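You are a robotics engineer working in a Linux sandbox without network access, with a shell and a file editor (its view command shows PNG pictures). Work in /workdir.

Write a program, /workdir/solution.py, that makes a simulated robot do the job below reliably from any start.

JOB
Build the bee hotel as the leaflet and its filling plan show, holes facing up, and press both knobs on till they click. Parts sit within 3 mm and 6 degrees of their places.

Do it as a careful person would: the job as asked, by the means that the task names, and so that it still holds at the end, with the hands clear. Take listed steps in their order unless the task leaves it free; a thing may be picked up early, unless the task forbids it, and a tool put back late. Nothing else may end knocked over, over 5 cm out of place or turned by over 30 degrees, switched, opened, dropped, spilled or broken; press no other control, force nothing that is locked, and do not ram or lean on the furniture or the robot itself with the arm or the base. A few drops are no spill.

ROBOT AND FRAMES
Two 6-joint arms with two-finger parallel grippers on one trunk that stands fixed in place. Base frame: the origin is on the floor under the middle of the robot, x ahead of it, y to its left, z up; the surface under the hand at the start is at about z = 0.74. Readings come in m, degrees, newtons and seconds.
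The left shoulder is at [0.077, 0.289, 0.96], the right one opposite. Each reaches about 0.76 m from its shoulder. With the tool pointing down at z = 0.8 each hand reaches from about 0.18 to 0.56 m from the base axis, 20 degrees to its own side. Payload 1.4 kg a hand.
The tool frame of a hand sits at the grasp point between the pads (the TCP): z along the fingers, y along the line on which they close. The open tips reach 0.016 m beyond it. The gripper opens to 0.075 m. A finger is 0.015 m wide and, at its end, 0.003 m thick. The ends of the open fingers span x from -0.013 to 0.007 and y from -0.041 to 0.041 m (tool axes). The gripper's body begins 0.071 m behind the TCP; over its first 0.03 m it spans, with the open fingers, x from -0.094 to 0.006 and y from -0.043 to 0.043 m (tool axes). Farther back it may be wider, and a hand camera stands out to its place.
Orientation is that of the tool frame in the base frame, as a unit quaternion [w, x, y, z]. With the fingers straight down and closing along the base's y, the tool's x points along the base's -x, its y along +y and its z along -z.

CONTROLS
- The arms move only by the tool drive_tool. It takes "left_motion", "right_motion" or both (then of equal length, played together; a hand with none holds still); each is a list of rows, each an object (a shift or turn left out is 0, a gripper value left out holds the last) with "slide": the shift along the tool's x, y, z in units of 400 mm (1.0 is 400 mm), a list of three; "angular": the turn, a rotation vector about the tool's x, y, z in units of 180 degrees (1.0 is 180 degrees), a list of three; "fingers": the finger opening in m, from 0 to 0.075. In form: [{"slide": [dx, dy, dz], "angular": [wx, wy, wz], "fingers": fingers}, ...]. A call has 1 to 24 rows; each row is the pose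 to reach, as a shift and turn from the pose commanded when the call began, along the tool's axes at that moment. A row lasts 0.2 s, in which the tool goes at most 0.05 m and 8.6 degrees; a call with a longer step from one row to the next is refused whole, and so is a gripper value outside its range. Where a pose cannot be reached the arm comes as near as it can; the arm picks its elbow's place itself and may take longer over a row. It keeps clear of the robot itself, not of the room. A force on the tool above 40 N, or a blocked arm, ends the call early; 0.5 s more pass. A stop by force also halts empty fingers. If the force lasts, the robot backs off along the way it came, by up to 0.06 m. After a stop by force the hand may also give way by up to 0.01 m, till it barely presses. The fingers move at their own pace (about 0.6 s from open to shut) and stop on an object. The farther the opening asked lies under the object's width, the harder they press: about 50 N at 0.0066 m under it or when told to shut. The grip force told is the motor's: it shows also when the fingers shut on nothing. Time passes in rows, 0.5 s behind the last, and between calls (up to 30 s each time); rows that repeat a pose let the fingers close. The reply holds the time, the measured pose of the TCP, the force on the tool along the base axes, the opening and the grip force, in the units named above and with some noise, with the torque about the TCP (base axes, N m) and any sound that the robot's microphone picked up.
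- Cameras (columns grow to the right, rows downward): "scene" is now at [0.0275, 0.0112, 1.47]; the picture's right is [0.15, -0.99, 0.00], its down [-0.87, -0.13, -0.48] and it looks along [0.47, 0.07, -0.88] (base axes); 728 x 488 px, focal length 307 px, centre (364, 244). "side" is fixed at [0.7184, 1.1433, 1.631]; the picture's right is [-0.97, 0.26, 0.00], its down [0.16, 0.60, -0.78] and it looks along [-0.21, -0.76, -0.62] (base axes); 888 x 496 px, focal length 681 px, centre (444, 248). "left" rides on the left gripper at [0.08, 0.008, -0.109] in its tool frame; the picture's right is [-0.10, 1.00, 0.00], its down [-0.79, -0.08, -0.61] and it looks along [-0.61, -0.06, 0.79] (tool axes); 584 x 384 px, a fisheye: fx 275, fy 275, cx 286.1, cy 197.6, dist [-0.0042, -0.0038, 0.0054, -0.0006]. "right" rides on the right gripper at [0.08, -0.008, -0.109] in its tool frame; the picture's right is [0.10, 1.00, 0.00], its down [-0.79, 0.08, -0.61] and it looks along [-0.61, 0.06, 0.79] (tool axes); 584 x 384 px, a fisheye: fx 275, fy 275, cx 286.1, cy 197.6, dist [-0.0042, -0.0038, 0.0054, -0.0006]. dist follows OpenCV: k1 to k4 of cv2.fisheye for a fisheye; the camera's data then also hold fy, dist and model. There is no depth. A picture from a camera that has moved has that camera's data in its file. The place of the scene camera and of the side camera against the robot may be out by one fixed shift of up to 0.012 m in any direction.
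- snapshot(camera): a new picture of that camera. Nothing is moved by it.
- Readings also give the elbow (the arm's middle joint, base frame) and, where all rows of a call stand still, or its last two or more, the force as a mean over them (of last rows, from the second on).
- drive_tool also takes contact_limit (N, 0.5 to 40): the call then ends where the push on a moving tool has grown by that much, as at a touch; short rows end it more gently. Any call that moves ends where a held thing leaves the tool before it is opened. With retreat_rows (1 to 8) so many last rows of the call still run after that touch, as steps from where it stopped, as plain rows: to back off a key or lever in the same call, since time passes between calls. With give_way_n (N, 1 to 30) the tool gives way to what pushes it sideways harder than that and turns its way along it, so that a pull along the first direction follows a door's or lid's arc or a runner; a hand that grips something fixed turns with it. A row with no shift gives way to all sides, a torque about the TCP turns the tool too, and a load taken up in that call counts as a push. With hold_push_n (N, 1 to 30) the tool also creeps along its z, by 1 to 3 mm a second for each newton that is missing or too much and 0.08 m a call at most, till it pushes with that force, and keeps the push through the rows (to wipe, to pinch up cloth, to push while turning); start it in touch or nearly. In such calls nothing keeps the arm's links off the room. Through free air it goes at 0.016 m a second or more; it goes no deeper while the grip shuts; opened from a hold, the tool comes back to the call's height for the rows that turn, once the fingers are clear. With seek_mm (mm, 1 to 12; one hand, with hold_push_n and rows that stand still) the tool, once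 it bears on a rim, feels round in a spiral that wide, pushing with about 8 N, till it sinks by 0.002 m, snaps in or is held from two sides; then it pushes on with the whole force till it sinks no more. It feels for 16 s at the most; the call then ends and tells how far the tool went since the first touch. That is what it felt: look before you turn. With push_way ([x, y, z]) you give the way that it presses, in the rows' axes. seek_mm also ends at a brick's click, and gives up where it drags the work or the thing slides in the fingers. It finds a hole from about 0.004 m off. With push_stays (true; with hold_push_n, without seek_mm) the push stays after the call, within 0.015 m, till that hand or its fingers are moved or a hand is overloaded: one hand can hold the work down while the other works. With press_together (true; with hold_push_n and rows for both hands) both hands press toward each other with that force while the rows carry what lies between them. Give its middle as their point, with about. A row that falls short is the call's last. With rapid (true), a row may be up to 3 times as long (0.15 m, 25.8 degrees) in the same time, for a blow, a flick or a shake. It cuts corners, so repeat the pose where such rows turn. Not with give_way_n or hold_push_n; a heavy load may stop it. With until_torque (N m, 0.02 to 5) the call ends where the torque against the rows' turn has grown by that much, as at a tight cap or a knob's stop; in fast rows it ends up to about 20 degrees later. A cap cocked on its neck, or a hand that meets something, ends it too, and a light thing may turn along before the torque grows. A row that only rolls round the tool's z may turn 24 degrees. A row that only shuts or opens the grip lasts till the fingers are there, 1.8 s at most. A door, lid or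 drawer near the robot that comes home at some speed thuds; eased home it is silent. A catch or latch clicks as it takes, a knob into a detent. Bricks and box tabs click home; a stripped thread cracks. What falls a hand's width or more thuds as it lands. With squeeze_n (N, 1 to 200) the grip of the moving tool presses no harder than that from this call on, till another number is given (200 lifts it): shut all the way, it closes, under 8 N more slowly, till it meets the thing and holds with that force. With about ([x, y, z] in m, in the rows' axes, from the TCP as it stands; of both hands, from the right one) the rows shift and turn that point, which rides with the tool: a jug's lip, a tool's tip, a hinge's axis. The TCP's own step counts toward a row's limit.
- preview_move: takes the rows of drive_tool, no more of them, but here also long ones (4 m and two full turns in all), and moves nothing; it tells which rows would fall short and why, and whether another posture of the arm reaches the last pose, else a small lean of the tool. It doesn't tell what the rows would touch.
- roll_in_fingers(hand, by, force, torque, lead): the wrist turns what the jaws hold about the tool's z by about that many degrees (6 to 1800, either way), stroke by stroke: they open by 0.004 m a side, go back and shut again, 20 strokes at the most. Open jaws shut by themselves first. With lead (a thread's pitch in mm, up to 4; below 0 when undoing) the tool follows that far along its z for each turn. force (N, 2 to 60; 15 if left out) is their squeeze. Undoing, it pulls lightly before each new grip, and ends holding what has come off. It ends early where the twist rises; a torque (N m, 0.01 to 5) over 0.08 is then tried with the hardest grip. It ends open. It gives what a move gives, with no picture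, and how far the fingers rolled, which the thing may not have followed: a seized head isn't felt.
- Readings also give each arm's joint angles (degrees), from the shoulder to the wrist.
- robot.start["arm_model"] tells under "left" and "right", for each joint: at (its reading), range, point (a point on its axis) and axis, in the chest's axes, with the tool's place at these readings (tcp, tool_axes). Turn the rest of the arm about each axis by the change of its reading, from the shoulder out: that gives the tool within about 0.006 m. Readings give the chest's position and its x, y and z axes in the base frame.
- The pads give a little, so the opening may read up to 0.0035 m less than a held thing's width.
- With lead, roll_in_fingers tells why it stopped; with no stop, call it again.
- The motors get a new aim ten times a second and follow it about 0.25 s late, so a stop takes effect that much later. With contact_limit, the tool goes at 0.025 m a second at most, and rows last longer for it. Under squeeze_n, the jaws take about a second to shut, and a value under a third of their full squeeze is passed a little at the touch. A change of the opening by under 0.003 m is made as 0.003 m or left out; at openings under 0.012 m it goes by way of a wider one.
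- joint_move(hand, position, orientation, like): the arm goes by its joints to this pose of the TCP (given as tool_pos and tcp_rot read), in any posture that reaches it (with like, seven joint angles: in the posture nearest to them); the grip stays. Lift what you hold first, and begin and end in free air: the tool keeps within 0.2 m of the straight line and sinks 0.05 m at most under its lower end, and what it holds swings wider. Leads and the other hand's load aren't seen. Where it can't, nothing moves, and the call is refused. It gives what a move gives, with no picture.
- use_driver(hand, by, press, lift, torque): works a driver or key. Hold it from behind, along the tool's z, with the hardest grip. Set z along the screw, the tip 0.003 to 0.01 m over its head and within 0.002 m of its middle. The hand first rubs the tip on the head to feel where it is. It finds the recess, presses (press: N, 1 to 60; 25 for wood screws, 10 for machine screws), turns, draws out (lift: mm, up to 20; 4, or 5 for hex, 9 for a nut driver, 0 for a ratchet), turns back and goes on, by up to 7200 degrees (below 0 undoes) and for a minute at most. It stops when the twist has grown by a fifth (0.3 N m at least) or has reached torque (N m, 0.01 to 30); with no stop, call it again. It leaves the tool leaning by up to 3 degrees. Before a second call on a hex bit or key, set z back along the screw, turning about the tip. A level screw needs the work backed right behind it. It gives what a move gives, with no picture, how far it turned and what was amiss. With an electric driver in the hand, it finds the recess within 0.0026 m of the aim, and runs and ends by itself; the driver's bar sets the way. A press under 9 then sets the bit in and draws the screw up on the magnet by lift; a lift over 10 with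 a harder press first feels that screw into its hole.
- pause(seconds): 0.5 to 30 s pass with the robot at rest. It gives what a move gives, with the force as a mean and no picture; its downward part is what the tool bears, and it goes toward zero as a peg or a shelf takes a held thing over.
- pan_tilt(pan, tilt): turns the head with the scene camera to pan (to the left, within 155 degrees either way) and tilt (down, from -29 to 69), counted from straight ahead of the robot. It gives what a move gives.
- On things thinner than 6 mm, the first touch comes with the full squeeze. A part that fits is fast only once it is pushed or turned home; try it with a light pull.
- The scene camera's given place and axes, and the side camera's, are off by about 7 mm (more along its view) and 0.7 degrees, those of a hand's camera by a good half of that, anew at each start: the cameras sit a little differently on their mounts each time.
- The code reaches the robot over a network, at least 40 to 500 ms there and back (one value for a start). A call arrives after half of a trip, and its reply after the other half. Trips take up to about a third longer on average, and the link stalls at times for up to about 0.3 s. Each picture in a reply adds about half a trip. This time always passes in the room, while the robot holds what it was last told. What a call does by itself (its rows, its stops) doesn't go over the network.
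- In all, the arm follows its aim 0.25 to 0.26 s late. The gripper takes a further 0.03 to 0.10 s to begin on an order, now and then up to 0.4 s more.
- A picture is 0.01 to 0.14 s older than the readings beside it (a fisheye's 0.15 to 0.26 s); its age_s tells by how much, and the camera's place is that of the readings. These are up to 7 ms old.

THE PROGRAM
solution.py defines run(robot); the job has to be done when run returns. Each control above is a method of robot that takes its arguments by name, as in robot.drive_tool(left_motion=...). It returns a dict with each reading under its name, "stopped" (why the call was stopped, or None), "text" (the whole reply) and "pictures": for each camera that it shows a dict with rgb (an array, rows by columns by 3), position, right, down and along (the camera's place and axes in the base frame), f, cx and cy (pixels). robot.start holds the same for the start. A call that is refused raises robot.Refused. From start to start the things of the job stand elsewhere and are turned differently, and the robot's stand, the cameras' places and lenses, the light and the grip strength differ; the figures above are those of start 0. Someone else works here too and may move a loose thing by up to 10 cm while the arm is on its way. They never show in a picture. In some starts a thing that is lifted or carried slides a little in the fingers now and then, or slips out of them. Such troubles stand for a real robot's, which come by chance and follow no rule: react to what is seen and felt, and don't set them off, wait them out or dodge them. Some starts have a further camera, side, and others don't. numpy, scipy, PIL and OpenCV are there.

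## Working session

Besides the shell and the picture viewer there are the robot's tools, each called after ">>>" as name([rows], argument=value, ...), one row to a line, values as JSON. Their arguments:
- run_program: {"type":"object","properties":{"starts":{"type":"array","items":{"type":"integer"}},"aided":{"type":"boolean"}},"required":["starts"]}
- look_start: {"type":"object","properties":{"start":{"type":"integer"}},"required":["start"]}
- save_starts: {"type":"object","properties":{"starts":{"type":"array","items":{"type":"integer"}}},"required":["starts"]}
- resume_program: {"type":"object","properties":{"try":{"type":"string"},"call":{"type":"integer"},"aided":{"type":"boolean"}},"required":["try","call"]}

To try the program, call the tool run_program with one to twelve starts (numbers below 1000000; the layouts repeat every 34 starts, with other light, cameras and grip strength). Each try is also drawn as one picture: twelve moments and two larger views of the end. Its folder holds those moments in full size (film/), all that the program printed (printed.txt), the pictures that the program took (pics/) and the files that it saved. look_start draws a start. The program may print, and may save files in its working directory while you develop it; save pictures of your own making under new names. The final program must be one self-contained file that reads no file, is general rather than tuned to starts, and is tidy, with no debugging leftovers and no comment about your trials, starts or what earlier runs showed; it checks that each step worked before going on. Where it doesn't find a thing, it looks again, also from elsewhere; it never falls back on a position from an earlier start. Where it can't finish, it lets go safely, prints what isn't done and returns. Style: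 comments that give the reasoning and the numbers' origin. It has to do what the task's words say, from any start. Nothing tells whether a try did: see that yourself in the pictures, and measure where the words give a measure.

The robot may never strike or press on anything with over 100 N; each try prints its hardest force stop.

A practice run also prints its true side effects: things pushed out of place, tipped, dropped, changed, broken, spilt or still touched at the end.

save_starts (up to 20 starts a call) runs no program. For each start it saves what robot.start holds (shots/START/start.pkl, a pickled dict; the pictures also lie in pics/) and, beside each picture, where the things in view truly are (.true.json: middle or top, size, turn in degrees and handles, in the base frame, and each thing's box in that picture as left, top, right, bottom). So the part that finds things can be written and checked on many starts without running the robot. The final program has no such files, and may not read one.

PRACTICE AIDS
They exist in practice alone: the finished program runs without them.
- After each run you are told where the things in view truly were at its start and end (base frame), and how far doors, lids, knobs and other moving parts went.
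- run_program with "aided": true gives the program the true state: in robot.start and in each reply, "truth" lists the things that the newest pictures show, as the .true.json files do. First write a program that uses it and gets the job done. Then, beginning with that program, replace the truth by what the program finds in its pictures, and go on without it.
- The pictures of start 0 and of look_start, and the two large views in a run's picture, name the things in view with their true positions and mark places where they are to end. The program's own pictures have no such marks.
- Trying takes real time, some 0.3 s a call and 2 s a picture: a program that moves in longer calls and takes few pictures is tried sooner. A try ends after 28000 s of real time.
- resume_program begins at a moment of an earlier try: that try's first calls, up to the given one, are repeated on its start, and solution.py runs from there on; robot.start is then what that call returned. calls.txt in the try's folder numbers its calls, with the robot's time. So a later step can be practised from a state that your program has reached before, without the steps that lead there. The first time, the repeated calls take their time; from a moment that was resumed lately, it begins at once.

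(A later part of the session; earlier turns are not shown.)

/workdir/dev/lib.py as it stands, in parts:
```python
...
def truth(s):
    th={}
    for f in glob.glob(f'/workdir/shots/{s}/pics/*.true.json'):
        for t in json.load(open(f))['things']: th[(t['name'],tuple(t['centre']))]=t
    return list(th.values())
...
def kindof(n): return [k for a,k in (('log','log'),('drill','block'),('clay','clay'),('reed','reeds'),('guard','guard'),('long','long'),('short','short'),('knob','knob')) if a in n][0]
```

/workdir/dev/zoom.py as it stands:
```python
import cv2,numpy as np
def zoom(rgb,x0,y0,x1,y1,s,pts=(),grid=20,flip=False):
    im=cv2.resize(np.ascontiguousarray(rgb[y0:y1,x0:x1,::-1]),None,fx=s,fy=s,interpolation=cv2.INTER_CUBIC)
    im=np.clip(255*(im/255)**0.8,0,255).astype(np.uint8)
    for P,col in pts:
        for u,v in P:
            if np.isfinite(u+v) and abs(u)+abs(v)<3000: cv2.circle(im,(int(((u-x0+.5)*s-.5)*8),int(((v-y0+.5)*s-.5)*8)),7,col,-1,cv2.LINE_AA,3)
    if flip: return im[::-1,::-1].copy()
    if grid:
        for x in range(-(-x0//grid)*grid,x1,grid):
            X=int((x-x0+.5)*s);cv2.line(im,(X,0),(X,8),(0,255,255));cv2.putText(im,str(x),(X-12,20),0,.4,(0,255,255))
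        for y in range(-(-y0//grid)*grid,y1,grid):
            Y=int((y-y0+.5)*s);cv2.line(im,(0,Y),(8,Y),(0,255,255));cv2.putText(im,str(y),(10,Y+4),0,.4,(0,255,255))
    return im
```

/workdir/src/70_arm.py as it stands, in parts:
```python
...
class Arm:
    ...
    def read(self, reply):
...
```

```bash
cd /workdir && cat src/90_build.py
```

```text
# ---------------------------------------------------------------------------------------------
# The job.
# ---------------------------------------------------------------------------------------------

# The filling plan: its first row lies under the roof, its first column at the house's +y side.
FILLING_PLAN = [["log", "reeds", "block"], ["reeds", "log", "reeds"], ["block", "clay", "block"]]
ACROSS = turn(2, 90 * DEG)
PARK = {hand: np.array([100 * s, -10, 5, -10, 0, 0]) * DEG for hand, s in SIDE.items()}     # off the table


class Seat:
    """A place for a part: its pose on a holder, and how far over it the part first meets anything."""

    def __init__(self, kind, T, entry, holder="house"):
        self.kind, self.pose, self.entry, self.holder, self.part = kind, T, entry, holder, None


def leaflet_steps():
    def cells(*kinds):
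        return [Seat(kind, pose([(1 - row) * CELL_PITCH, (1 - column) * CELL_PITCH, FLOOR]), RIM - FLOOR)
                for row, line_of_kinds in enumerate(FILLING_PLAN)
                for column, kind in enumerate(line_of_kinds) if kind in kinds]
    return {
        "long dividers": [Seat("long", pose([s * CELL_PITCH / 2, 0, FLOOR], ACROSS), RIM - FLOOR) for s in (1, -1)],
        "short dividers": [Seat("short", pose([0, s * CELL_PITCH / 2, FLOOR]), RIM - FLOOR) for s in (1, -1)],
        "clay and drilled blocks": cells("clay", "block"), "logs": cells("log"), "reed bundles": cells("reeds"),
        "bird guard": [Seat("guard", pose([0, 0, POST_TOP], ACROSS), PEG_TOP - POST_TOP)],
        "knobs": [Seat("knob", pose([0, s * PEG_OUT, KNOB_SEAT]), PEG_TOP - KNOB_SEAT) for s in (1, -1)],
    }


def leaning(keys):
    """Poses from rows of: shift in mm (x, y, z), lean of the top toward x and toward y, and yaw."""
    keys = np.asarray(keys, float)
    x, y, yaw = np.moveaxis(keys[..., 3:] * DEG, -1, 0)
    return pose(keys[..., :3] * MM, turn(2, yaw) @ turn(1, x) @ turn(0, -y))


def entry_keys(seat, corner):
    """The way into a seat.  The gaps are no wider than the arm's errors, so a part goes in leaning:
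    its lowest corner dips well inside the opening, is swept into the opening's corner, and the
    part is stood up as it sinks.  Heights count from where it would meet the rim."""
    if seat.kind == "long":
        keys = [(-3, -3, 12, 2, 14), (-3, -3, 0, 2, 14), (4, -2, -0.5, 2, 14), (4, -1, -4, 0.5, 14),
                (2, 3.5, -7, 0, 11), (0, 1.5, -16, 0, 0)]
    elif seat.kind == "short":
        keys = [(-3, 0, 12, 3, 0), (-3, 0, -1, 3, 0), (4, 0, -3, 3, 0), (2, 0, -12, 0, 0), (0, 0, -20, 0, 0)]
    elif seat.kind in ("guard", "knob"):
        keys = [(0, 0, 10, 0, 0), (0, 0, -5, 0, 0)]
    else:
        dip = 0.5 if seat.kind in ("block", "clay") else -1.5
        keys = [(-3.5, -3.5, 14, 7, 7), (-3.5, -3.5, dip, 7, 7), (4, 4, dip - 3, 7, 7), (3, 3, -10, 4, 4),
                (1, 1, -20, 0, 0)]
    if DBG.get("straight"): keys = [(0, 0, 10, 0, 0), (0, 0, -16 if seat.entry > .03 else -5, 0, 0)]  #dbg
    return np.c_[np.array(keys) * [*corner, 1, *corner] + [0, 0, seat.entry / MM, 0, 0], np.zeros(len(keys))]


class Builder:
    def __init__(self, robot):
        self.robot, self.world = robot, Map()
        self.arms = {hand: Arm(robot, hand, self.world) for hand in SIDE}
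        self.eyes = Eyes(robot, self.world, self.arms)
        self.steps = leaflet_steps()

    # -- Moves in free air

    def travel(self, arm, angles, opening=None):
        held = self.eyes.held_by(arm.hand)
        load = np.vstack([TIPS] + [put(self.world.local[name], part_points(name)) for name in held])
        zero = self.world.zero[arm.hand]
        way = travel(arm.hand, arm.angles + zero, angles + zero, self.eyes.bodies(held), load) - zero
        arm.follow(way[1:], opening=opening)

    def glide(self, arm, tool, top=FAST, opening=None):
        """Straight to a tool pose nearby."""
        start = arm.tool
        arm.follow(arm.angles_for(np.array([blend(start, tool, t) for t in np.linspace(0, 1, 9)[1:]])), top, opening)

    def park(self, arm):
        self.travel(arm, PARK[arm.hand])
        if not arm.in_step:
            arm.synchronise()

    def calibrate(self, arm):
        """One look at its own fingers and at the house takes out most of an arm's errors."""
        house = self.world.pose("house")[:3, 3]
        way = (house - arm_base(arm.hand)) * [1, 1, 0]
        at = arm_base(arm.hand) + unit(way) * np.clip(np.linalg.norm(way) - 0.08, 0.3, 0.45)
        self.travel(arm, arm.angles_for(pose(at, tool_turned(np.arctan2(way[1], way[0]), 20 * DEG))), 0.075)
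        view = self.eyes.picture(arm.hand)
        self.eyes.measure_fingers(view, arm.hand)
        self.eyes.measure(view, "house")
        self.eyes.measure_around(view)
        self.park(arm)

    # -- Choosing

    def place_of(self, seat):
        return self.world.pose(seat.holder) @ seat.pose

    def taking(self, hand, part, grips):
        return rate(hand, part, self.world.pose(part), grips, self.eyes.bodies([part]), TAKE_GAP, 25 * MM)

    def leaving(self, hand, part, seat, grips):
        return rate(hand, part, self.place_of(seat), grips, self.eyes.bodies([part]), LEAVE_GAP, seat.entry + 8 * MM)

    def choose(self, seats):
        """Shares the loose parts out among the seats, and gives the best pair with its hand and pitch."""
        kinds = [seat.kind for seat in seats]
        parts = [name for name in self.eyes.known if kind_of(name) in kinds and self.world.parent[name] != "house"]
        if not parts:
            raise Setback("no part for this step is in sight")
        takes = {part: np.array([merit(self.taking(hand, part, grips_for(part))).max(1) for hand in SIDE])
                 for part in parts}
        leaves = {seat: np.array([merit(self.leaving(hand, seat.kind, seat, grips_for(seat.kind))).max(1)
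                                  for hand in SIDE]) for seat in seats}
        both = {(part, seat): np.minimum(takes[part], leaves[seat]) + 0.1 * (takes[part] + leaves[seat])
                for part in parts for seat in seats if kind_of(part) == seat.kind}
        sharings = [[pair for pair in zip(parts, order) if pair in both] for order in itertools.permutations(seats)]
        pairs = max(sharings, key=lambda pairs: sum(100 + max(both[pair].max(), -10) for pair in pairs))
        part, seat = max(pairs, key=lambda pair: both[pair].max())
        hand, pitch = np.unravel_index(both[part, seat].argmax(), both[part, seat].shape)
        note("choose", part=part, hand=hand, pitch=PITCHES[pitch] / DEG, take=takes[part][hand, pitch], leave=leaves[seat][hand, pitch])  #dbg
        return part, seat, self.arms[list(SIDE)[hand]], pitch

    # -- Taking

    def sight(self, arm, part):
        view = self.eyes.picture(arm.hand)
        if self.world.parent[part] == "rack":
            seen = self.eyes.measure(view, "rack", on_table("rack", 8, 4)) and self.eyes.measure(view, part)
        else:
            seen = self.eyes.measure(view, part, on_table(part, 10, 20 if is_small(part) else 5))
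        if not seen:
            raise Setback(f"{part} is not where it was")
        self.eyes.measure_around(view)

    def take(self, arm, part, pitch):
        width, _, weight = GRIPPING[kind_of(part)]
        grips = grips_for(part)[pitch]
        grip = grips[self.taking(arm.hand, part, grips).argmax()]
        self.travel(arm, arm.angles_for(way_out(self.world.pose(part) @ grip)[-1]), width + 2 * TAKE_GAP)
        self.sight(arm, part)
        self.glide(arm, backed_off(self.world.pose(part) @ grip, 36 * MM))
        self.sight(arm, part)
        self.glide(arm, self.world.pose(part) @ grip, SLOW)
        arm.grip(0)
        note("grip", part=part, width=arm.width / MM, off=self.off(inv(grip) @ self.world.between(part, arm.hand)[0]))  #dbg
        if abs(arm.width - width) > 5 * MM:
            raise Setback(f"the fingers missed {part}")
        # The pads have centred the part and squared it up; along them it stays as it was met.
        missed = motion_of(self.world.between(arm.hand, part)[0] @ grip) * [1, 0, 1, 0, 1, 0]
        self.world.add(part, arm.hand, motion(missed) @ inv(grip), self.slide(grip, 2, 2))
        arm.weight = weight
        lift = way_up(arm.tool, self.world.pose(part)[2, 3])
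        arm.follow(arm.angles_for(lift[1:]), 0.4)

    @staticmethod
    def slide(grip, shift, angle):
        """The doubt of a part that may slide and swivel between the pads."""
        return adjoint(grip) @ spread((shift, 0.4, shift), (0.4, angle, 0.4)) @ adjoint(grip).T

    def off(self, T):  #dbg
        return (motion_of(T) / np.r_[[MM] * 3, [DEG] * 3]).round(1)  #dbg

    # -- Putting in

    def sight_held(self, arm, part):
        view = self.eyes.picture(arm.hand)
        if not self.eyes.measure(view, part, self.slide(inv(self.world.local[part]), 5, 6)):
            raise Setback(f"{part} is not seen in the fingers")
        if not self.eyes.measure(view, "house", on_table("house", 8, 4)):
            raise Setback("the house is not where it was")

    def deliver(self, arm, part, seat):
        turns = symmetries(part)
        spin = turns[self.leaving(arm.hand, part, seat, turns @ inv(self.world.local[part])).argmax()]

        def tools(keys):
            return self.place_of(seat) @ leaning(keys) @ spin @ inv(self.world.local[part])

        def height():
            note("at", part=part, off=self.off(inv(self.place_of(seat)) @ self.world.pose(part) @ inv(spin)), force=arm.reply[arm.hand + "_wrist_force"])  #dbg
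            return (self.world.pose(part)[2, 3] - self.place_of(seat)[2, 3]) / MM

        def lead_through(keys, top):
            steps = np.vstack([np.linspace(a, b, 6)[1:] for a, b in zip(keys, keys[1:])])
            arm.follow(arm.angles_for(tools(steps)), top, touching=True)

        above = way_up(tools(np.zeros(6)), self.place_of(seat)[2, 3])[-1]
        self.travel(arm, arm.angles_for(above))
        self.sight_held(arm, part)

        def room(keys):
            T = tools(keys)
            width = GRIPPING[seat.kind][0]
            return min(slack(inverse(arm.hand, T)).min() / DEG, hand_clearance(self.eyes.bodies([part]), T, width).min() / MM)

        ways = sorted((entry_keys(seat, corner) for corner in itertools.product((1, -1), repeat=2)), key=room, reverse=True)
        arm.sounds = ""
        for keys in ways[:3]:
            self.glide(arm, tools(keys[0]), 0.5)
            self.sight_held(arm, part)
            height()
            lead_through(keys, 0.05)
            last, stuck = keys[-1], 0
            while stuck < 3:
                z = height()
                if z < 2.5 or seat.kind == "knob" and z < seat.entry / MM - 2:
                    break
                if z < last[2] + 4:
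                    deeper = np.array([0, 0, max(z - 24, -4), 0, 0, 0])
                    lead_through([last, deeper], SLOW)
                    last, stuck = deeper, 0
                else:
                    stuck += 1
                    angle = np.linspace(0, 4 * np.pi, 17)
                    size = (2 + 1.5 * stuck) * np.minimum(1, np.minimum(angle, angle[::-1]))
                    ring_keys = np.c_[size * np.cos(angle), size * np.sin(angle), z - 7 + 0 * angle, 0 * angle, 0 * angle,
                                      0.3 * size * np.sin(1.5 * angle)]
                    note("wiggle", n=stuck)  #dbg
                    lead_through([last, *ring_keys], 0.08)
                    last = ring_keys[-1]
            self.world.loosen("house", spread((1, 1, 0), (0, 0, 0.5)))
            if stuck < 3:
                break
            lead_through([last, [0, 0, seat.entry / MM + 10, 0, 0, 0]], SLOW)
        else:
            raise Setback(f"{part} does not go in")
        if seat.kind == "knob":
            lead_through([last, np.zeros(6)], 0.05)
            height()
            for push in (4, 8, 12, 17, 23, 30):
                if "snap" not in arm.sounds:
                    arm.press(push)
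                    height()
            arm.press(0)
            if "snap" not in arm.sounds:
                raise Setback(f"{part} did not click")
        self.sight_held(arm, part)
        height()
        self.let_go(arm, part, "house", seat.pose @ spin)
        view = self.eyes.picture(arm.hand)
        self.eyes.measure(view, "house", on_table("house", 8, 4))
        self.eyes.measure(view, part, spread((2, 2, 10), 3))
        note("placed", part=part, off=self.off(inv(seat.pose @ spin) @ self.world.local[part]))  #dbg
        seat.part = part

    def let_go(self, arm, part, holder, T):
        arm.weight = 0.0
        arm.grip(arm.width + 2 * LEAVE_GAP + 1.5 * MM)
        self.world.add(part, holder, T, spread((1, 1, 1), (1, 1, 1)))
        arm.follow(arm.angles_for(way_out(arm.tool)[1:]), 0.4)

    def recover(self, arm):
        self.eyes.picture(arm.hand)  #dbg
        for part in self.eyes.held_by(arm.hand):
            if arm.width > GRIPPING[kind_of(part)][0] - 5 * MM:
                raise StopIteration
            self.eyes.forget(part)
            arm.weight = 0.0
        arm.grip(0.06)
        arm.follow(arm.angles_for(way_out(arm.tool)[1:]), 0.4)
        self.eyes.picture(arm.hand)  #dbg

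    def build(self):
        for arm in self.arms.values():
            self.park(arm)
        self.eyes.turn_head(0, 60)
        self.eyes.survey()
        for arm in self.arms.values():
            self.calibrate(arm)
        for title, seats in self.steps.items():
            for _ in range(len(seats) + 3):
                empty = [seat for seat in seats if not seat.part]
                if not empty:
                    break
                missing = self.eyes.survey()
                if missing: note("missing", names=missing)  #dbg
                try:
                    part, seat, arm, pitch = self.choose(empty)
                except Setback as setback:
                    print(setback)
                    break
                try:
                    self.take(arm, part, pitch)
                    self.deliver(arm, part, seat)
                except Setback as setback:
                    print(setback)
                    note("SETBACK", text=str(setback))  #dbg
                    self.recover(arm)
                self.park(arm)
                if DBG.get("until") == title and all(seat.part for seat in seats): return  #dbg


def run(robot):
    Builder(robot).build()
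```

```bash
cd /workdir; cat dev/show.py dev/tr.py dev/fits.py dev/lib.py dev/replay.py; ls runs | head -50; ls tmp; nproc; free -g
```

```text
# show.py RUN START [from] [to] [tags]: the notes of a try
import sys,pickle,glob,numpy as np
np.set_printoptions(precision=1,suppress=True,linewidth=200)
def fmt(v):
    if isinstance(v,float): return f'{v:.1f}'
    if isinstance(v,(np.ndarray,list)) and np.ndim(v)==1: return '['+' '.join(f'{x:.1f}' for x in v)+']'
    return str(v)
def lines(n,s,skip=()):
    L=pickle.load(open(glob.glob(f'/workdir/runs/{n:03d}_start{s}')[0]+'/log.pkl','rb'));call=0;out=[];pic=None
    for e in L[1:]:
        if e['name']!='note':
            call+=1
            if 'refused' in e: out.append(f"{call} REFUSED {e['refused'][:200]}")
            elif e['rep'].get('heard'): out.append(f"{call} HEARD {e['rep']['heard']}")
            continue
        k=e['kw']
        if e['tag_'] in skip or e['tag_'] in ('state','EXC'): continue
        if e['tag_']=='fit':
            t=f"{k['name'].replace(' ','')}:{k['match']:.2f}"+('*' if k['lw'] else '')
            if pic==k['pic'] and out: out[-1]+=' '+t
            else: out.append(f"{call} p{k['pic']}{k['_cam'][0]} {t}")
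            pic=k['pic']
        else: pic=None;out.append(f"{call} {e['tag_']} "+' '.join(fmt(v) if a in('part','off','text') else f'{a}={fmt(v)}' for a,v in k.items() if a[0]!='_'))
    return out
if __name__=='__main__':
    a=sys.argv;lo=int(a[3]) if len(a)>3 else 0;hi=int(a[4]) if len(a)>4 else 10**6
    for l in lines(int(a[1]),a[2],a[5].split(',') if len(a)>5 else ()):
        if lo<=int(l.split()[0])<=hi: print(l)
# tr.py RUN START from to word: true pose of things (name contains word, above the table or moved) at each call
import sys,pickle,glob,numpy as np
a=sys.argv;L=pickle.load(open(glob.glob(f'/workdir/runs/{int(a[1]):03d}_start{a[2]}')[0]+'/log.pkl','rb'));call=0;last={}
for e in L[1:]:
    if e['name']=='note': continue
    call+=1
    for t in e.get('rep',{}).get('truth') or []:
        if a[5] in t['name']:
            key=(t['name'],tuple(t['centre']),t.get('yaw'),t.get('tilt'))
            if key not in last and int(a[3])<=call<=int(a[4]): print(call,e['name'][:4],{k:v for k,v in t.items() if k not in('box','name','size','handles')} if len(a)>6 else (t['centre'],t.get('yaw'),t.get('tilt'),t.get('foot_top_z')))
            last[key]=1
# fits.py RUN START "[pics]" cols scale : pictures with their fits -> tmp/a.png
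exec(open('/workdir/dev/lib.py').read())
a=sys.argv;L=logof(int(a[1]),a[2]);F=sorted((f for f in glob.glob(rundir(int(a[1]),a[2])+'/pics/*.png') if not os.path.basename(f).startswith('000')),key=lambda f:int(os.path.basename(f).split('_')[0]))
ims=[];sc=float(a[5]) if len(a)>5 else 1;raw=len(a)>6
for p in eval(a[3]):
    im=cv2.imread(F[p-1]);im=np.clip(255*(im/255)**.75,0,255).astype(np.uint8);im=cv2.resize(im,None,fx=sc,fy=sc,interpolation=cv2.INTER_CUBIC);t=str(p)
    for e in L:
        if e['name']=='note' and e['tag_']=='fit' and e['kw']['pic']==p and e['kw']['_on'] is not None and not raw:
            k=e['kw'];t+=f" {k['name'][:3]}{k['match']}"
            for (x,y),on in zip((k['_px']+.5)*sc,k['_on']): cv2.circle(im,(int(x),int(y)),1,(0,255,0) if on else (0,0,255),-1)
    if 'scene' not in F[p-1]: im=im[::-1,::-1].copy()
    cv2.putText(im,t,(2,16),0,.5,(0,255,255),1);ims.append(im)
mont(ims,int(a[4]),'/workdir/tmp/a.png')
# dev helpers on top of the src modules
import glob,pickle,json,time,sys,os
for _f in sorted(glob.glob('/workdir/src/*.py')): exec(compile(open(_f).read(),_f,'exec'))
exec(open('/workdir/dev/zoom.py').read())
sys.path.insert(0,'/workdir/dev'); from mont import mont
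from scipy.spatial import cKDTree
np.set_printoptions(precision=4,suppress=True,linewidth=170)
def rundir(n,s=None): return glob.glob(f'/workdir/runs/{n:03d}_start{"*" if s is None else s}')[0]
def logof(n,s=None): return pickle.load(open(rundir(n,s)+'/log.pkl','rb'))
def truth(s):
    th={}
    for f in glob.glob(f'/workdir/shots/{s}/pics/*.true.json'):
        for t in json.load(open(f))['things']: th[(t['name'],tuple(t['centre']))]=t
    return list(th.values())
def shot(s): return pickle.load(open(f'/workdir/shots/{s}/start.pkl','rb'))
def snaps(n,s=None):
    """(call, camera, picture, last readings, truth) for each snapshot of a run"""
    L=logof(n,s);d=rundir(n,s);out=[]
    if 'tag' in L[0]:
        for i,e in enumerate(L):
            if 'left_width' in e: rd=e
            if i and e['pics']:
                for c,p in e['pics'].items(): out.append((i,c,p,rd,e.get('truth')))
        return out
    F=sorted((f for f in glob.glob(d+'/pics/*.png') if not os.path.basename(f).startswith('000')),key=lambda f:int(os.path.basename(f).split('_')[0]))
    for i,e in enumerate(L):
        if 'rep' not in e: continue
        if 'left_width' in e['rep']: rd=e['rep']
        if e['name']=='snapshot':
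            for c,p in e['rep']['pictures'].items():
                f=F.pop(0) if F else None
                if f and c in f: out.append((i,c,dict(p,rgb=cv2.imread(f)[...,::-1].copy()),rd,e['rep'].get('truth')))
    return out
def toolof(rd,h):
    w,x,y,z=rd[h+'_tcp_rot'];return pose(rd[h+'_tool_pos'],Rotation.from_quat([x,y,z,w]).as_matrix())
def tpose(t): return pose([t['centre'][0],t['centre'][1],t['foot_top_z'][0]],turn(2,t.get('yaw',0)*DEG))
def over(view,fits,s=1.5,crop=None,flip=True):
    P=[(f.pixels[f.on_edge],(0,255,0)) for f in fits if hasattr(f,'pixels')]+[(f.pixels[~f.on_edge],(0,0,255)) for f in fits if hasattr(f,'pixels')]
    H,W=view.usable.shape;b=(0,0,W,H)
    if crop:
        px=np.vstack([p for p,_ in P]);c=(px.min(0)+px.max(0))/2;r=np.ptp(px,axis=0).max()/2+8;s=crop/2/r
        b=(max(0,int(c[0]-r)),max(0,int(c[1]-r)),min(W,int(c[0]+r)),min(H,int(c[1]+r)))
    return zoom(np.clip(view.image,0,255).astype(np.uint8),*b,s,P,0,flip and view.fisheye is not None)
def bundle(build,P,views,free,plan=(3,3,2,2,1.5,1,1,1),prior=2.):
    """views: [[(view,arg,screens)],T,T0,C]; build(P,arg)->Shape; parameters in mm"""
    P=dict(P);P0=dict(P);n=len(free)
    for sig in plan:
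        H=np.eye(n)/prior**2;b=np.array([P0[k]-P[k] for k in free])/prior**2;st=[];qs=[];cache={}
        for grp,T,T0,C in views:
            W0=np.linalg.inv(C);A=W0.copy();B=np.zeros((6,n));a=W0@motion_of(inv(T)@T0)
            for view,arg,scr in grp:
                if arg not in cache: cache[arg]=[build(P,arg)]+[build({**P,k:P[k]+0.01},arg) for k in free]
                M=cache[arg];X,D=view.showing(M[0],T,scr)
                if len(X)<8: continue
                uv,nn,J=view.linearised(T,X,D);J=(nn[:,None]@J)[:,0];r,g=view.nearest_edges(uv,nn,sig);w=g**2/(g**2+36)/(1+(r/(0.8*sig))**2)**2
                qs.append(np.mean((abs(r)<1)&(g>4)));K=[]
                for m in M[1:]:
                    Y=m.outline(inv(T)[:3,3])[0];d,i=cKDTree(Y).query(X);K.append(((Y[i]-X)*J[:,:3]).sum(1)/0.01*(d<1e-4))
                K=np.array(K).T;A+=J.T@(J*w[:,None]);B+=J.T@(K*w[:,None]);a+=J.T@(w*r);H+=K.T@(K*w[:,None]);b+=K.T@(w*r)
            Ai=np.linalg.inv(A);H-=B.T@Ai@B;b-=B.T@Ai@a;st.append((Ai,a,B))
        d=np.linalg.solve(H,b)
        for k,x in zip(free,d):P[k]+=x
        for v,s in zip(views,st): v[1]=v[1]@motion(s[0]@(s[1]-s[2]@d))
    sd=np.sqrt(np.diag(np.linalg.inv(H)))
    print('q %.3f'%np.mean(qs),' '.join(f'{k}={P[k]:.2f}({s:.2f})' for k,s in zip(free,sd)))
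    return P
def kindof(n): return [k for a,k in (('log','log'),('drill','block'),('clay','clay'),('reed','reeds'),('guard','guard'),('long','long'),('short','short'),('knob','knob')) if a in n][0]
# replay.py RUN START: runs the current sources against a recorded try, as far as the calls agree
exec(open('/workdir/dev/lib.py').read())
class Diverged(Exception): pass
class Replay:
    class Refused(Exception): pass
    def __init__(s,n,st,strict=True):
        s.L=[e for e in logof(n,st) if e['name']!='note'];s.start=s.L[0]['rep'];s.i=0;s.strict=strict;s.npic=0
        s.F=sorted((f for f in glob.glob(rundir(n,st)+'/pics/*.png') if not os.path.basename(f).startswith('000')),key=lambda f:int(os.path.basename(f).split('_')[0]))
    def __getattr__(s,name):
        def call(**kw):
            s.i+=1
            if s.i>=len(s.L): raise Diverged('end of log')
            e=s.L[s.i]
            if e['name']!=name: raise Diverged(f'call {s.i}: {name} instead of {e["name"]}')
            if 'refused' in e: raise s.Refused(e['refused'])
            rep=dict(e['rep'])
            if name=='snapshot':
                rep['pictures']={c:dict(p,rgb=cv2.imread(s.F[s.npic])[...,::-1].copy()) for c,p in rep['pictures'].items()};s.npic+=1
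            return rep
        return call
NOTES=[];DBG={}
def note(tag,**kw): NOTES.append((tag,kw))
def note_state(eyes): pass
def note_fit(eyes,view,name,fit,lw): NOTES.append(('fit',dict(name=name,fit=fit,view=view,lw=lw)))
if __name__=='__main__':
    R=Replay(int(sys.argv[1]),sys.argv[2])
    try: run(R)
    except Diverged as e: print('diverged',e)
    print(' '.join(f"{k['name']}:{k['fit'].match:.2f}" for t,k in NOTES[-30:] if t=='fit'))
002_start1
004_start16
005_start16
006_start16
007_start16
008_start16
009_start2
009_start22
009_start23
009_start25
009_start26
009_start3
009_start5
009_start9
010_start34
010_start35
010_start36
010_start37
010_start38
010_start39
010_start40
010_start41
010_start42
010_start43
010_start44
010_start45
011_start35
011_start38
012_start35
012_start38
013_start46
013_start47
013_start48
013_start49
013_start50
013_start51
013_start52
013_start53
013_start54
013_start55
013_start56
013_start57
HP.pkl
a.png
a10.py
b.png
b.py
batch.py
card.py
cards.py
col.py
det.py
e1.py
fing.pkl
fing.py
hfits.pkl
lag.py
lag2.py
layouts.pkl
m0.png
m1.png
m2.png
m3.png
meas.pkl
meas.py
moves.pkl
obj.py
p2.py
plan.py
rec.pkl
refit.py
roof.py
scenes.pkl
src_v1
t.py
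2
               total        used        free      shared  buff/cache   available
Mem:               3           0           3           0           0           3
Swap:              0           0           0
```

View /workdir/start0/pics/000_scene.png

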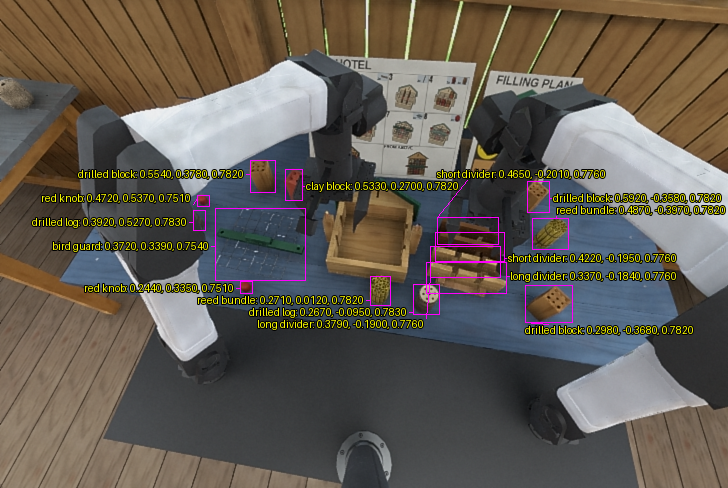

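```bash
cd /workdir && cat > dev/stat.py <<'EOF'
# stat.py RUN : per start, per part: wiggles (w), stuck attempts, setbacks
import sys,pickle,glob,numpy as np
for d in sorted(glob.glob(f'/workdir/runs/{int(sys.argv[1]):03d}_start*'),key=lambda d:int(d.split('start')[1])):
    try: L=pickle.load(open(d+'/log.pkl','rb'))
    except Exception: print(d,'no log');continue
    out=[]
    for e in L:
        if e['name']!='note': continue
        k=e['kw'];t=e['tag_']
        if t=='choose': out.append(' '+k['part'][:2]+k['part'][-1])
        elif t=='wiggle': out.append('w')
        elif t=='retry': out.append('R')
        elif t=='SETBACK': out.append('['+k['text'][:38]+']')
        elif t=='EXC': out.append(' EXC '+k['text'].strip().splitlines()[-1][:80])
    T=[e['rep']['time'] for e in L if 'rep' in e and 'time' in e['rep']]
    print(d.split('start')[1],f'{T[-1]:.0f}s',''.join(out))
EOF
python3 dev/stat.py 13
```

```text
46 327s  lo2w lo1wwwwwwwww[long 1 does not go in] EXC StopIteration
47 1346s  lo2 lo1[the left arm's move was cut short] lo1[the left arm's move was cut short] lo1[the left arm's move was cut short] lo1[the left arm's move was cut short] sh2 sh1 bl1 bl2 bl3 cly lo1 lo2 re1 re2 re3 gud kn1w kn2[knob 2 is not seen in the fingers] EXC StopIteration
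48 912s  lo2[the right arm's move was cut short] lo1www lo2[long 2 is not where it was] lo2[long 2 is not where it was] lo2[long 2 is not where it was] sh2 sh1[short 1 is not where it was] sh1[short 1 is not where it was] sh1[short 1 is not where it was] sh1[short 1 is not where it was] bl1 bl3[the right arm's move was cut short] cly bl3 bl2[block 2 is not where it was] bl2 lo2 lo1 re3[the house is not where it was] EXC StopIteration
49 759s  lo1 lo2 sh1 sh2 cly bl1[block 1 is not where it was] bl2 bl3 bl1wwwwwwwww[block 1 does not go in] EXC StopIteration
50 457s  lo2www lo1 sh2 sh1wwwwwwwww[short 1 does not go in] EXC StopIteration
51 1202s  lo1w lo2 sh1 sh2 cly bl1 bl3 bl2 lo2 lo1 re1 re3 re2 gudw kn1[knob 1 is not seen in the fingers] EXC StopIteration
52 246s  lo1wwwwwwwww[long 1 does not go in] EXC StopIteration
53 761s  lo2 lo1www sh1 sh2 bl2 cly bl3 bl1wwwwwwwwwwww[block 1 does not go in] EXC StopIteration
54 1140s  lo2 lo1 sh2 sh1 cly bl3 bl2 bl1 lo2 lo1 re1 re2 re3 gud kn1 kn2[knob 2 is not seen in the fingers] EXC StopIteration
55 1230s  lo1wwwwww lo2w sh2 sh1 cly bl1 bl2 bl3 lo2 lo1 re1 re2 re3 gudw kn2 kn1w[the left arm's move was cut short] EXC StopIteration
56 1128s  lo2 lo1ww sh2 sh1 bl1 bl2 bl3 cly lo2 lo1 re1 re3 re2 gud[guard is not where it was] gud kn1[knob 1 is not seen in the fingers] EXC StopIteration
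57 982s  lo2wwwwww lo1 sh2 sh1 bl1 bl3 cly bl2 lo2 lo1 re2 re1[reeds 1 is not seen in the fingers] EXC StopIteration
```

```bash
cd /workdir && cp -r src tmp/src_v2 && cat tmp/plan.py && cat tmp/det.py && cat tmp/refit.py | head -60
```

```text
exec(open('/workdir/dev/lib.py').read())
W=pickle.load(open('tmp/layouts.pkl','rb'))
P=CELL_PITCH
G={'long 1':pose([.029,0,FLOOR],turn(2,np.pi/2)),'long 2':pose([-.029,0,FLOOR],turn(2,np.pi/2)),'short 1':pose([0,.029,FLOOR]),'short 2':pose([0,-.029,FLOOR]),
'clay':pose([-P,0,FLOOR]),'block 1':pose([-P,P,FLOOR]),'block 2':pose([-P,-P,FLOOR]),'block 3':pose([P,-P,FLOOR]),'log 1':pose([P,P,FLOOR]),'log 2':pose([0,0,FLOOR]),
'reeds 1':pose([P,0,FLOOR]),'reeds 2':pose([0,P,FLOOR]),'reeds 3':pose([0,-P,FLOOR]),'guard':pose([0,0,POST_TOP-.0015],turn(2,np.pi/2)),'knob 1':pose([0,PEG_OUT,.1157]),'knob 2':pose([0,-PEG_OUT,.1157])}
for s,L in W.items():
    L=dict(L);out=[];t0=time.time()
    for n,g in G.items():
        bodies=[(SHAPES[kind_of(m)],T) for m,T in L.items() if m!=n];goal=L['house']@g;gr=grips_for(n);res=[]
        for h in SIDE:
            a=merit(rate(h,n,L[n],gr,bodies,TAKE_GAP,.025)).max(1);b=merit(rate(h,n,goal,gr,bodies,LEAVE_GAP,.07 if g[2,3]<.05 else .025)).max(1)
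            m=np.minimum(a,b);res.append((m.max(),h,PITCHES[m.argmax()]/DEG,a.max(),b.max()))
        m,h,p,_,_=max(res)
        out.append(f'{n[:2]}:{h[0]}{p:.0f}/{m:.0f}' if m>2 else f'{n[:2]}:[{max(r[3] for r in res):.0f},{max(r[4] for r in res):.0f}]');L[n]=goal
    print(s,'%.0fs'%(time.time()-t0),L['house'][:2,3].round(2),' '.join(out))
exec(open('/workdir/dev/lib.py').read())
class FakeArm:
    def __init__(s,w,h): s.width=.075;s.w=w;s.h=h
    tool=property(lambda s:s.w.pose(s.h))
class FakeRobot:
    def snapshot(s,camera): return {'pictures':{camera:s.p}}
def note_state(eyes): pass
def note_fit(e,view,name,fit,lw):
    OUT.append(f'{name[:2]}{fit.match:.2f}'+(f'/{lw:.2f}' if np.ndim(lw)==0 and lw else '*' if np.ndim(lw) else ''));FITS.append(fit);VIEW[:]=[view]
def errs(e,th):
    r=[]
    for n in e.known:
        tt=[t for t in th if kindof(t['name'])==kind_of(n)]
        if tt:
            T=e.world.pose(n);t=min(tt,key=lambda t:np.hypot(*(np.array(t['centre'][:2])-T[:2,3])))
            r.append(f"{n[:2]}{np.hypot(*(np.array(t['centre'][:2])-T[:2,3]))*1000:.0f}"+(f"/{wrap(yaw_of(T)-t['yaw']*DEG,2*np.pi/SYMMETRY[kind_of(n)])/DEG:.0f}" if SYMMETRY[kind_of(n)]<24 else ''))
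    return ' '.join(r)
if __name__=='__main__':
  ims=[];VIEW=[];W={}
  for n,ss in ((9,[2,3,5,9,22,23,25]),(10,[34,35,36,38,39,42,44,45])):
    for s in ss:
        w=Map();R=FakeRobot();e=Eyes(R,w,{h:FakeArm(w,h) for h in SIDE});th=truth(s%34);OUT=[];FITS=[]
        sn=snaps(n,s)
        def at(x):
            R.p=x[2]
            for h in SIDE: w.arm_moved(h,inverse(h,toolof(x[3],h)))
        at([x for x in sn if x[1]=='scene'][0]);t0=time.time();miss=e.survey();t1=time.time()
        print(s,'%.1fs'%(t1-t0),miss,' '.join(OUT));print('   ',errs(e,th));OUT=[]
        miss=e.survey();print('    again %.1fs'%(time.time()-t1),miss,' '.join(OUT))
        if n==10:
            for x in sn:
                if x[1] in SIDE:
                    OUT=[];FITS=[];at(x);v=e.picture(x[1]);e.measure_fingers(v,x[1]);e.measure(v,'house');e.measure_around(v);print('   ',x[1],' '.join(OUT),(w.zero[x[1]]/DEG).round(1));ims.append(over(v,FITS,1))
            print('   ',errs(e,th))
        W[s]={n:w.pose(n) for n in e.known}
  pickle.dump(W,open('tmp/layouts.pkl','wb'))
  mont(ims[:12],3,'tmp/a.png',1)
exec(open('/workdir/dev/lib.py').read())
def fits_of(n,s):
    L=logof(n,s);S=snaps(n,s);out=[];local={};held=None
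    for e in L:
        if e['name']!='note': continue
        k=e['kw']
        if e['tag_']=='fit':
            if k['_cam']=='scene camera': continue
            if not out or out[-1]['pic']!=k['pic']:
                x=S[k['pic']-1];out.append(dict(pic=k['pic'],view=View(x[2]),hand=x[1],width=x[3][x[1]+'_width'],fits={},local=dict(local),held=held))
            out[-1]['fits'][k['name']]=(k['_pose'],k['match'])
        elif e['tag_']=='grip': held=k['part']
        elif e['tag_']=='placed':
            f=out[-1]['fits'];local[k['part']]=inv(f['house'][0])@f[k['part']][0];held=None
    return out
def scr(o,name):
    s=[(gripper_shape(round(o['width'],3))[0],inv(MOUNT[o['hand']]),3*MM)]
    if name=='house':
        s+=[(SHAPES[kind_of(n)],o['fits']['house'][0]@T,1.5*MM) for n,T in o['local'].items()]
        s+=[(SHAPES[kind_of(n)],T,1.5*MM) for n,(T,m) in o['fits'].items() if n!='house' and n not in SIDE and n not in o['local']]
    return s
O=fits_of(12,35)+fits_of(12,38)
pickle.dump([{k:v for k,v in o.items()} for o in O],open('tmp/O.pkl','wb')) if 0 else 0
C=spread(2,1)
if __name__=='__main__':
    def house(P,arg):
        solids=[s for s in SHAPES['house'].solids if s.stuff not in('roof','gable')]
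        a=P['ang']*DEG;d=np.array([-np.sin(a),np.cos(a)]);n=np.array([np.cos(a),np.sin(a)])
        solids.append(prism([(95,-(P['xi']+.5-95)/np.tan(a)),(P['xi']+.5,0),(95,(P['xi']+.5-95)/np.tan(a))],0,P['g'],'gable'))
        for s in (1,-1):
            i=np.array([P['xi'],0]);o=np.array([P['xi']+P['t']/np.cos(a),0]);e=i+d*P['len']
            solids.append(prism([p*[1,s] for p in (i-d*.5,e,e+n*P['t'],o-d*.5)],0,P['h'],'roof'))
        slot=[(P['s0'],-P['sw'],P['g']),(P['s1'],-P['sw'],P['g']),(P['s1'],P['sw'],P['g']),(P['s0'],P['sw'],P['g'])]
        return Shape(solids,[line(slot[i-1],slot[i]) for i in range(4)],SHAPES['house'].turned)
    H=[o for o in O if 'house' in o['fits'] and o['fits']['house'][1]>.5 and len(o['local'])<13]
    H=H[::2];print(len(H))
    P=dict(xi=154,t=8.3,ang=31.5,len=128.2,h=79.4,g=64.5,s0=107,s1=136.7,sw=2.8)
    V=[[[(o['view'],0,scr(o,'house'))],o['fits']['house'][0].copy(),o['fits']['house'][0],C] for o in H]
    P=bundle(house,P,V,list(P),plan=(4,3,3,2,2,1.5,1,1,1),prior=4)
    S=house(P,0);fs=[(o['view'],Fit(o['view'],S,v[1],C,scr(o,'house'))) for o,v in zip(H,V)]
    print([(round(o['fits']['house'][1],2),round(float(f.match),2)) for o,(_,f) in zip(H,fs)]);print([(s.corners[::2,:2]/MM).round(1) for s in S.solids[-3:-1]])
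    mont([over(v,[f],1.2) for v,f in fs[3::9]][:6],2,'tmp/a.png')
    def reeds(P,arg):
        return round_filling(P['r'],[ring(P['rb'],0,face=-1,rim=True),ring(P['rt'],85,rim=True),ring(P['rc'],85)]+[ring(P['rs'],P[z],face=0) for z in ('z1','z2','z3','z4')])
    R=[(o,n) for o in O for n in o['fits'] if kind_of(n)=='reeds' and o['fits'][n][1]>.55 and np.linalg.norm(o['fits'][n][0][:3,3])<.25 and n not in o['local']]
    print(len(R))
    for P in (dict(r=21.6,rb=20.8,rt=20.4,rc=2.7,rs=21.7,z1=17.5,z2=21,z3=61.8,z4=65.3),dict(r=21.6,rb=20.8,rt=21,rc=2.7,rs=22,z1=16.5,z2=21.5,z3=61,z4=66)):
        V=[[[(o['view'],0,scr(o,n))],o['fits'][n][0].copy(),o['fits'][n][0],spread(2,(1,1,.1))] for o,n in R]
        P=bundle(reeds,P,V,list(P),plan=(2,2,1.5,1.5,1,1,1),prior=4)
    S=reeds(P,0);fs=[(o['view'],Fit(o['view'],S,v[1],C,scr(o,n))) for (o,n),v in zip(R,V)]
    print([round(float(f.match),2) for _,f in fs])
    mont([over(v,[f],crop=480) for v,f in fs[1::4]][:6],3,'tmp/b.png')
```

```bash
cd /workdir && cat > tmp/t.py <<'EOF'
exec(open('/workdir/dev/lib.py').read())
near=[];far=[]
for s in range(34):
    th=truth(s)
    for t in th:
        c=t['centre'];k=kindof(t['name'])
        near.append((c[0],s,k,round(c[1],3),t.get('yaw')))
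        far.append((min(np.hypot(c[0]-.06,c[1]-.3*q) for q in(1,-1)),s,k,c[0],c[1]))
    if len(th)!=16: print(s,len(th),end='; ')
print()
for x in sorted(near)[:16]: print(x)
for x in sorted(far)[-10:]: print(np.round(x[0],3),x[1:])
print([ (round(x[0],3),)+x[1:] for x in sorted(far)[:8]])
EOF
python3 tmp/t.py; python3 tmp/plan.py 2>&1 | cut -c1-260
```

```text
(0.189, 9, 'log', -0.239, 77.0)
(0.19, 22, 'clay', 0.45, -62.0)
(0.191, 13, 'long', -0.205, -100.0)
(0.202, 6, 'reeds', 0.041, -9.0)
(0.202, 27, 'log', 0.018, -46.0)
(0.204, 2, 'long', -0.471, -90.0)
(0.204, 27, 'long', -0.222, -94.0)
(0.205, 9, 'long', -0.397, -75.0)
(0.206, 25, 'long', -0.29, -90.0)
(0.206, 27, 'knob', 0.493, 76.0)
(0.207, 25, 'knob', 0.5, 143.0)
(0.212, 9, 'clay', -0.133, -55.0)
(0.214, 25, 'block', -0.045, 75.0)
(0.217, 25, 'log', -0.131, 147.0)
(0.223, 2, 'knob', 0.368, 53.0)
(0.229, 22, 'long', -0.26, -93.0)
0.617 (10, 'block', 0.677, 0.322)
0.628 (19, 'block', 0.688, 0.295)
0.631 (18, 'block', 0.688, 0.242)
0.631 (5, 'log', 0.631, 0.568)
0.632 (14, 'block', 0.625, -0.584)
0.634 (3, 'block', 0.693, 0.265)
0.636 (12, 'block', 0.687, 0.408)
0.636 (3, 'log', 0.668, 0.112)
0.658 (23, 'knob', 0.697, 0.137)
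0.67 (23, 'block', 0.729, 0.263)
[(np.float64(0.143), 9, 'log', 0.189, -0.239), (np.float64(0.146), 25, 'long', 0.206, -0.29), (np.float64(0.162), 13, 'long', 0.191, -0.205), (np.float64(0.164), 27, 'long', 0.204, -0.222), (np.float64(0.174), 22, 'long', 0.229, -0.26), (np.float64(0.174), 26, 'long', 0.233, -0.279), (np.float64(0.174), 9, 'long', 0.205, -0.397), (np.float64(0.177), 2, 'knob', 0.223, 0.368)]
2 5s [ 0.36 -0.15] lo:r5/14 lo:r5/14 sh:r15/9 sh:r15/9 cl:r15/14 bl:l15/14 bl:r15/14 bl:r15/14 lo:l24/14 lo:r15/14 re:r15/8 re:r24/6 re:r15/6 gu:r15/14 kn:l15/14 kn:l40/6
3 5s [ 0.4  -0.15] lo:r5/14 lo:r5/14 sh:r15/9 sh:r15/9 cl:l24/14 bl:l48/5 bl:r15/14 bl:r15/14 lo:l40/13 lo:r15/14 re:r15/8 re:r15/6 re:r15/6 gu:r15/14 kn:l15/14 kn:l48/5
5 4s [0.45 0.1 ] lo:l15/5 lo:l15/5 sh:l24/9 sh:r24/9 cl:l24/14 bl:l15/14 bl:r15/14 bl:r32/13 lo:l40/13 lo:r40/13 re:r48/7 re:l32/6 re:r32/6 gu:l15/14 kn:l15/14 kn:l15/14
9 6s [ 0.36 -0.1 ] lo:r-5/3 lo:r5/14 sh:r15/9 sh:r15/9 cl:r-5/13 bl:r15/14 bl:l24/14 bl:r15/14 lo:l15/14 lo:r-15/8 re:r15/8 re:r32/7 re:r15/6 gu:l15/11 kn:l15/14 kn:l32/13
22 6s [0.36 0.05] lo:r5/7 lo:r5/14 sh:r15/9 sh:r15/9 cl:l-5/13 bl:l15/14 bl:r15/14 bl:r15/14 lo:l24/14 lo:r15/14 re:r15/8 re:r15/6 re:r15/6 gu:l15/14 kn:l15/14 kn:l15/14
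23 4s [ 0.46 -0.1 ] lo:r5/11 lo:r5/14 sh:r15/9 sh:r15/9 cl:l24/14 bl:r15/14 bl:r15/14 bl:[13,14] lo:l32/13 lo:r15/14 re:r24/8 re:r15/6 re:r32/6 gu:r32/13 kn:l48/5 kn:l48/5
25 6s [0.36 0.01] lo:[1,14] lo:r5/14 sh:r15/9 sh:r15/9 cl:l15/14 bl:l15/14 bl:r15/14 bl:r15/14 lo:l15/14 lo:r15/14 re:r15/8 re:r24/6 re:r15/6 gu:l15/14 kn:l15/14 kn:l15/14
34 7s [0.41 0.05] lo:r15/5 lo:r5/11 sh:r15/9 sh:r15/9 cl:l15/14 bl:l15/14 bl:r15/14 bl:r24/14 lo:l15/14 lo:r15/14 re:r32/8 re:r32/6 re:l15/6 gu:l15/14 kn:l15/14 kn:l24/11
35 6s [ 0.41 -0.04] lo:r5/14 lo:r5/14 sh:r15/9 sh:r15/9 cl:l15/14 bl:l15/14 bl:r15/14 bl:r15/14 lo:l15/14 lo:r15/14 re:r15/8 re:r15/6 re:r15/6 gu:l15/14 kn:l15/14 kn:l32/13
36 5s [ 0.36 -0.15] lo:r5/14 lo:r5/14 sh:r15/9 sh:r15/9 cl:r15/14 bl:l15/14 bl:r15/14 bl:r15/14 lo:l24/14 lo:r15/14 re:r15/8 re:r24/6 re:r15/6 gu:r15/14 kn:l-15/7 kn:l40/6
38 6s [0.4 0. ] lo:r5/10 lo:r5/14 sh:r15/9 sh:r15/9 cl:l15/14 bl:l32/10 bl:r15/14 bl:r15/14 lo:l15/14 lo:r15/14 re:r15/8 re:r15/6 re:r15/6 gu:l15/14 kn:l15/14 kn:l24/14
39 5s [0.46 0.1 ] lo:l15/5 lo:l15/5 sh:l24/9 sh:r24/9 cl:l24/14 bl:l15/14 bl:r15/14 bl:r32/13 lo:l40/13 lo:r40/13 re:r48/7 re:r48/5 re:r32/6 gu:l15/14 kn:l15/14 kn:l15/14
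42 5s [0.45 0.  ] lo:r15/5 lo:r5/13 sh:r15/9 sh:r15/9 cl:l15/14 bl:r15/14 bl:l15/14 bl:r15/14 lo:l32/13 lo:r15/14 re:r32/8 re:r32/6 re:r32/6 gu:l24/14 kn:l15/14 kn:l32/13
44 5s [ 0.45 -0.05] lo:r5/5 lo:r5/14 sh:r15/9 sh:r15/9 cl:l40/13 bl:r15/14 bl:l40/4 bl:r15/14 lo:l24/14 lo:r15/14 re:r24/8 re:r15/6 re:r32/6 gu:l32/13 kn:l15/14 kn:l40/12
45 4s [ 0.46 -0.05] lo:r15/5 lo:r5/14 sh:r15/9 sh:r15/9 cl:l15/14 bl:l15/14 bl:r15/14 bl:r15/14 lo:l24/14 lo:r15/14 re:r32/8 re:r32/6 re:r32/6 gu:l32/13 kn:l32/13 kn:l40/12
```

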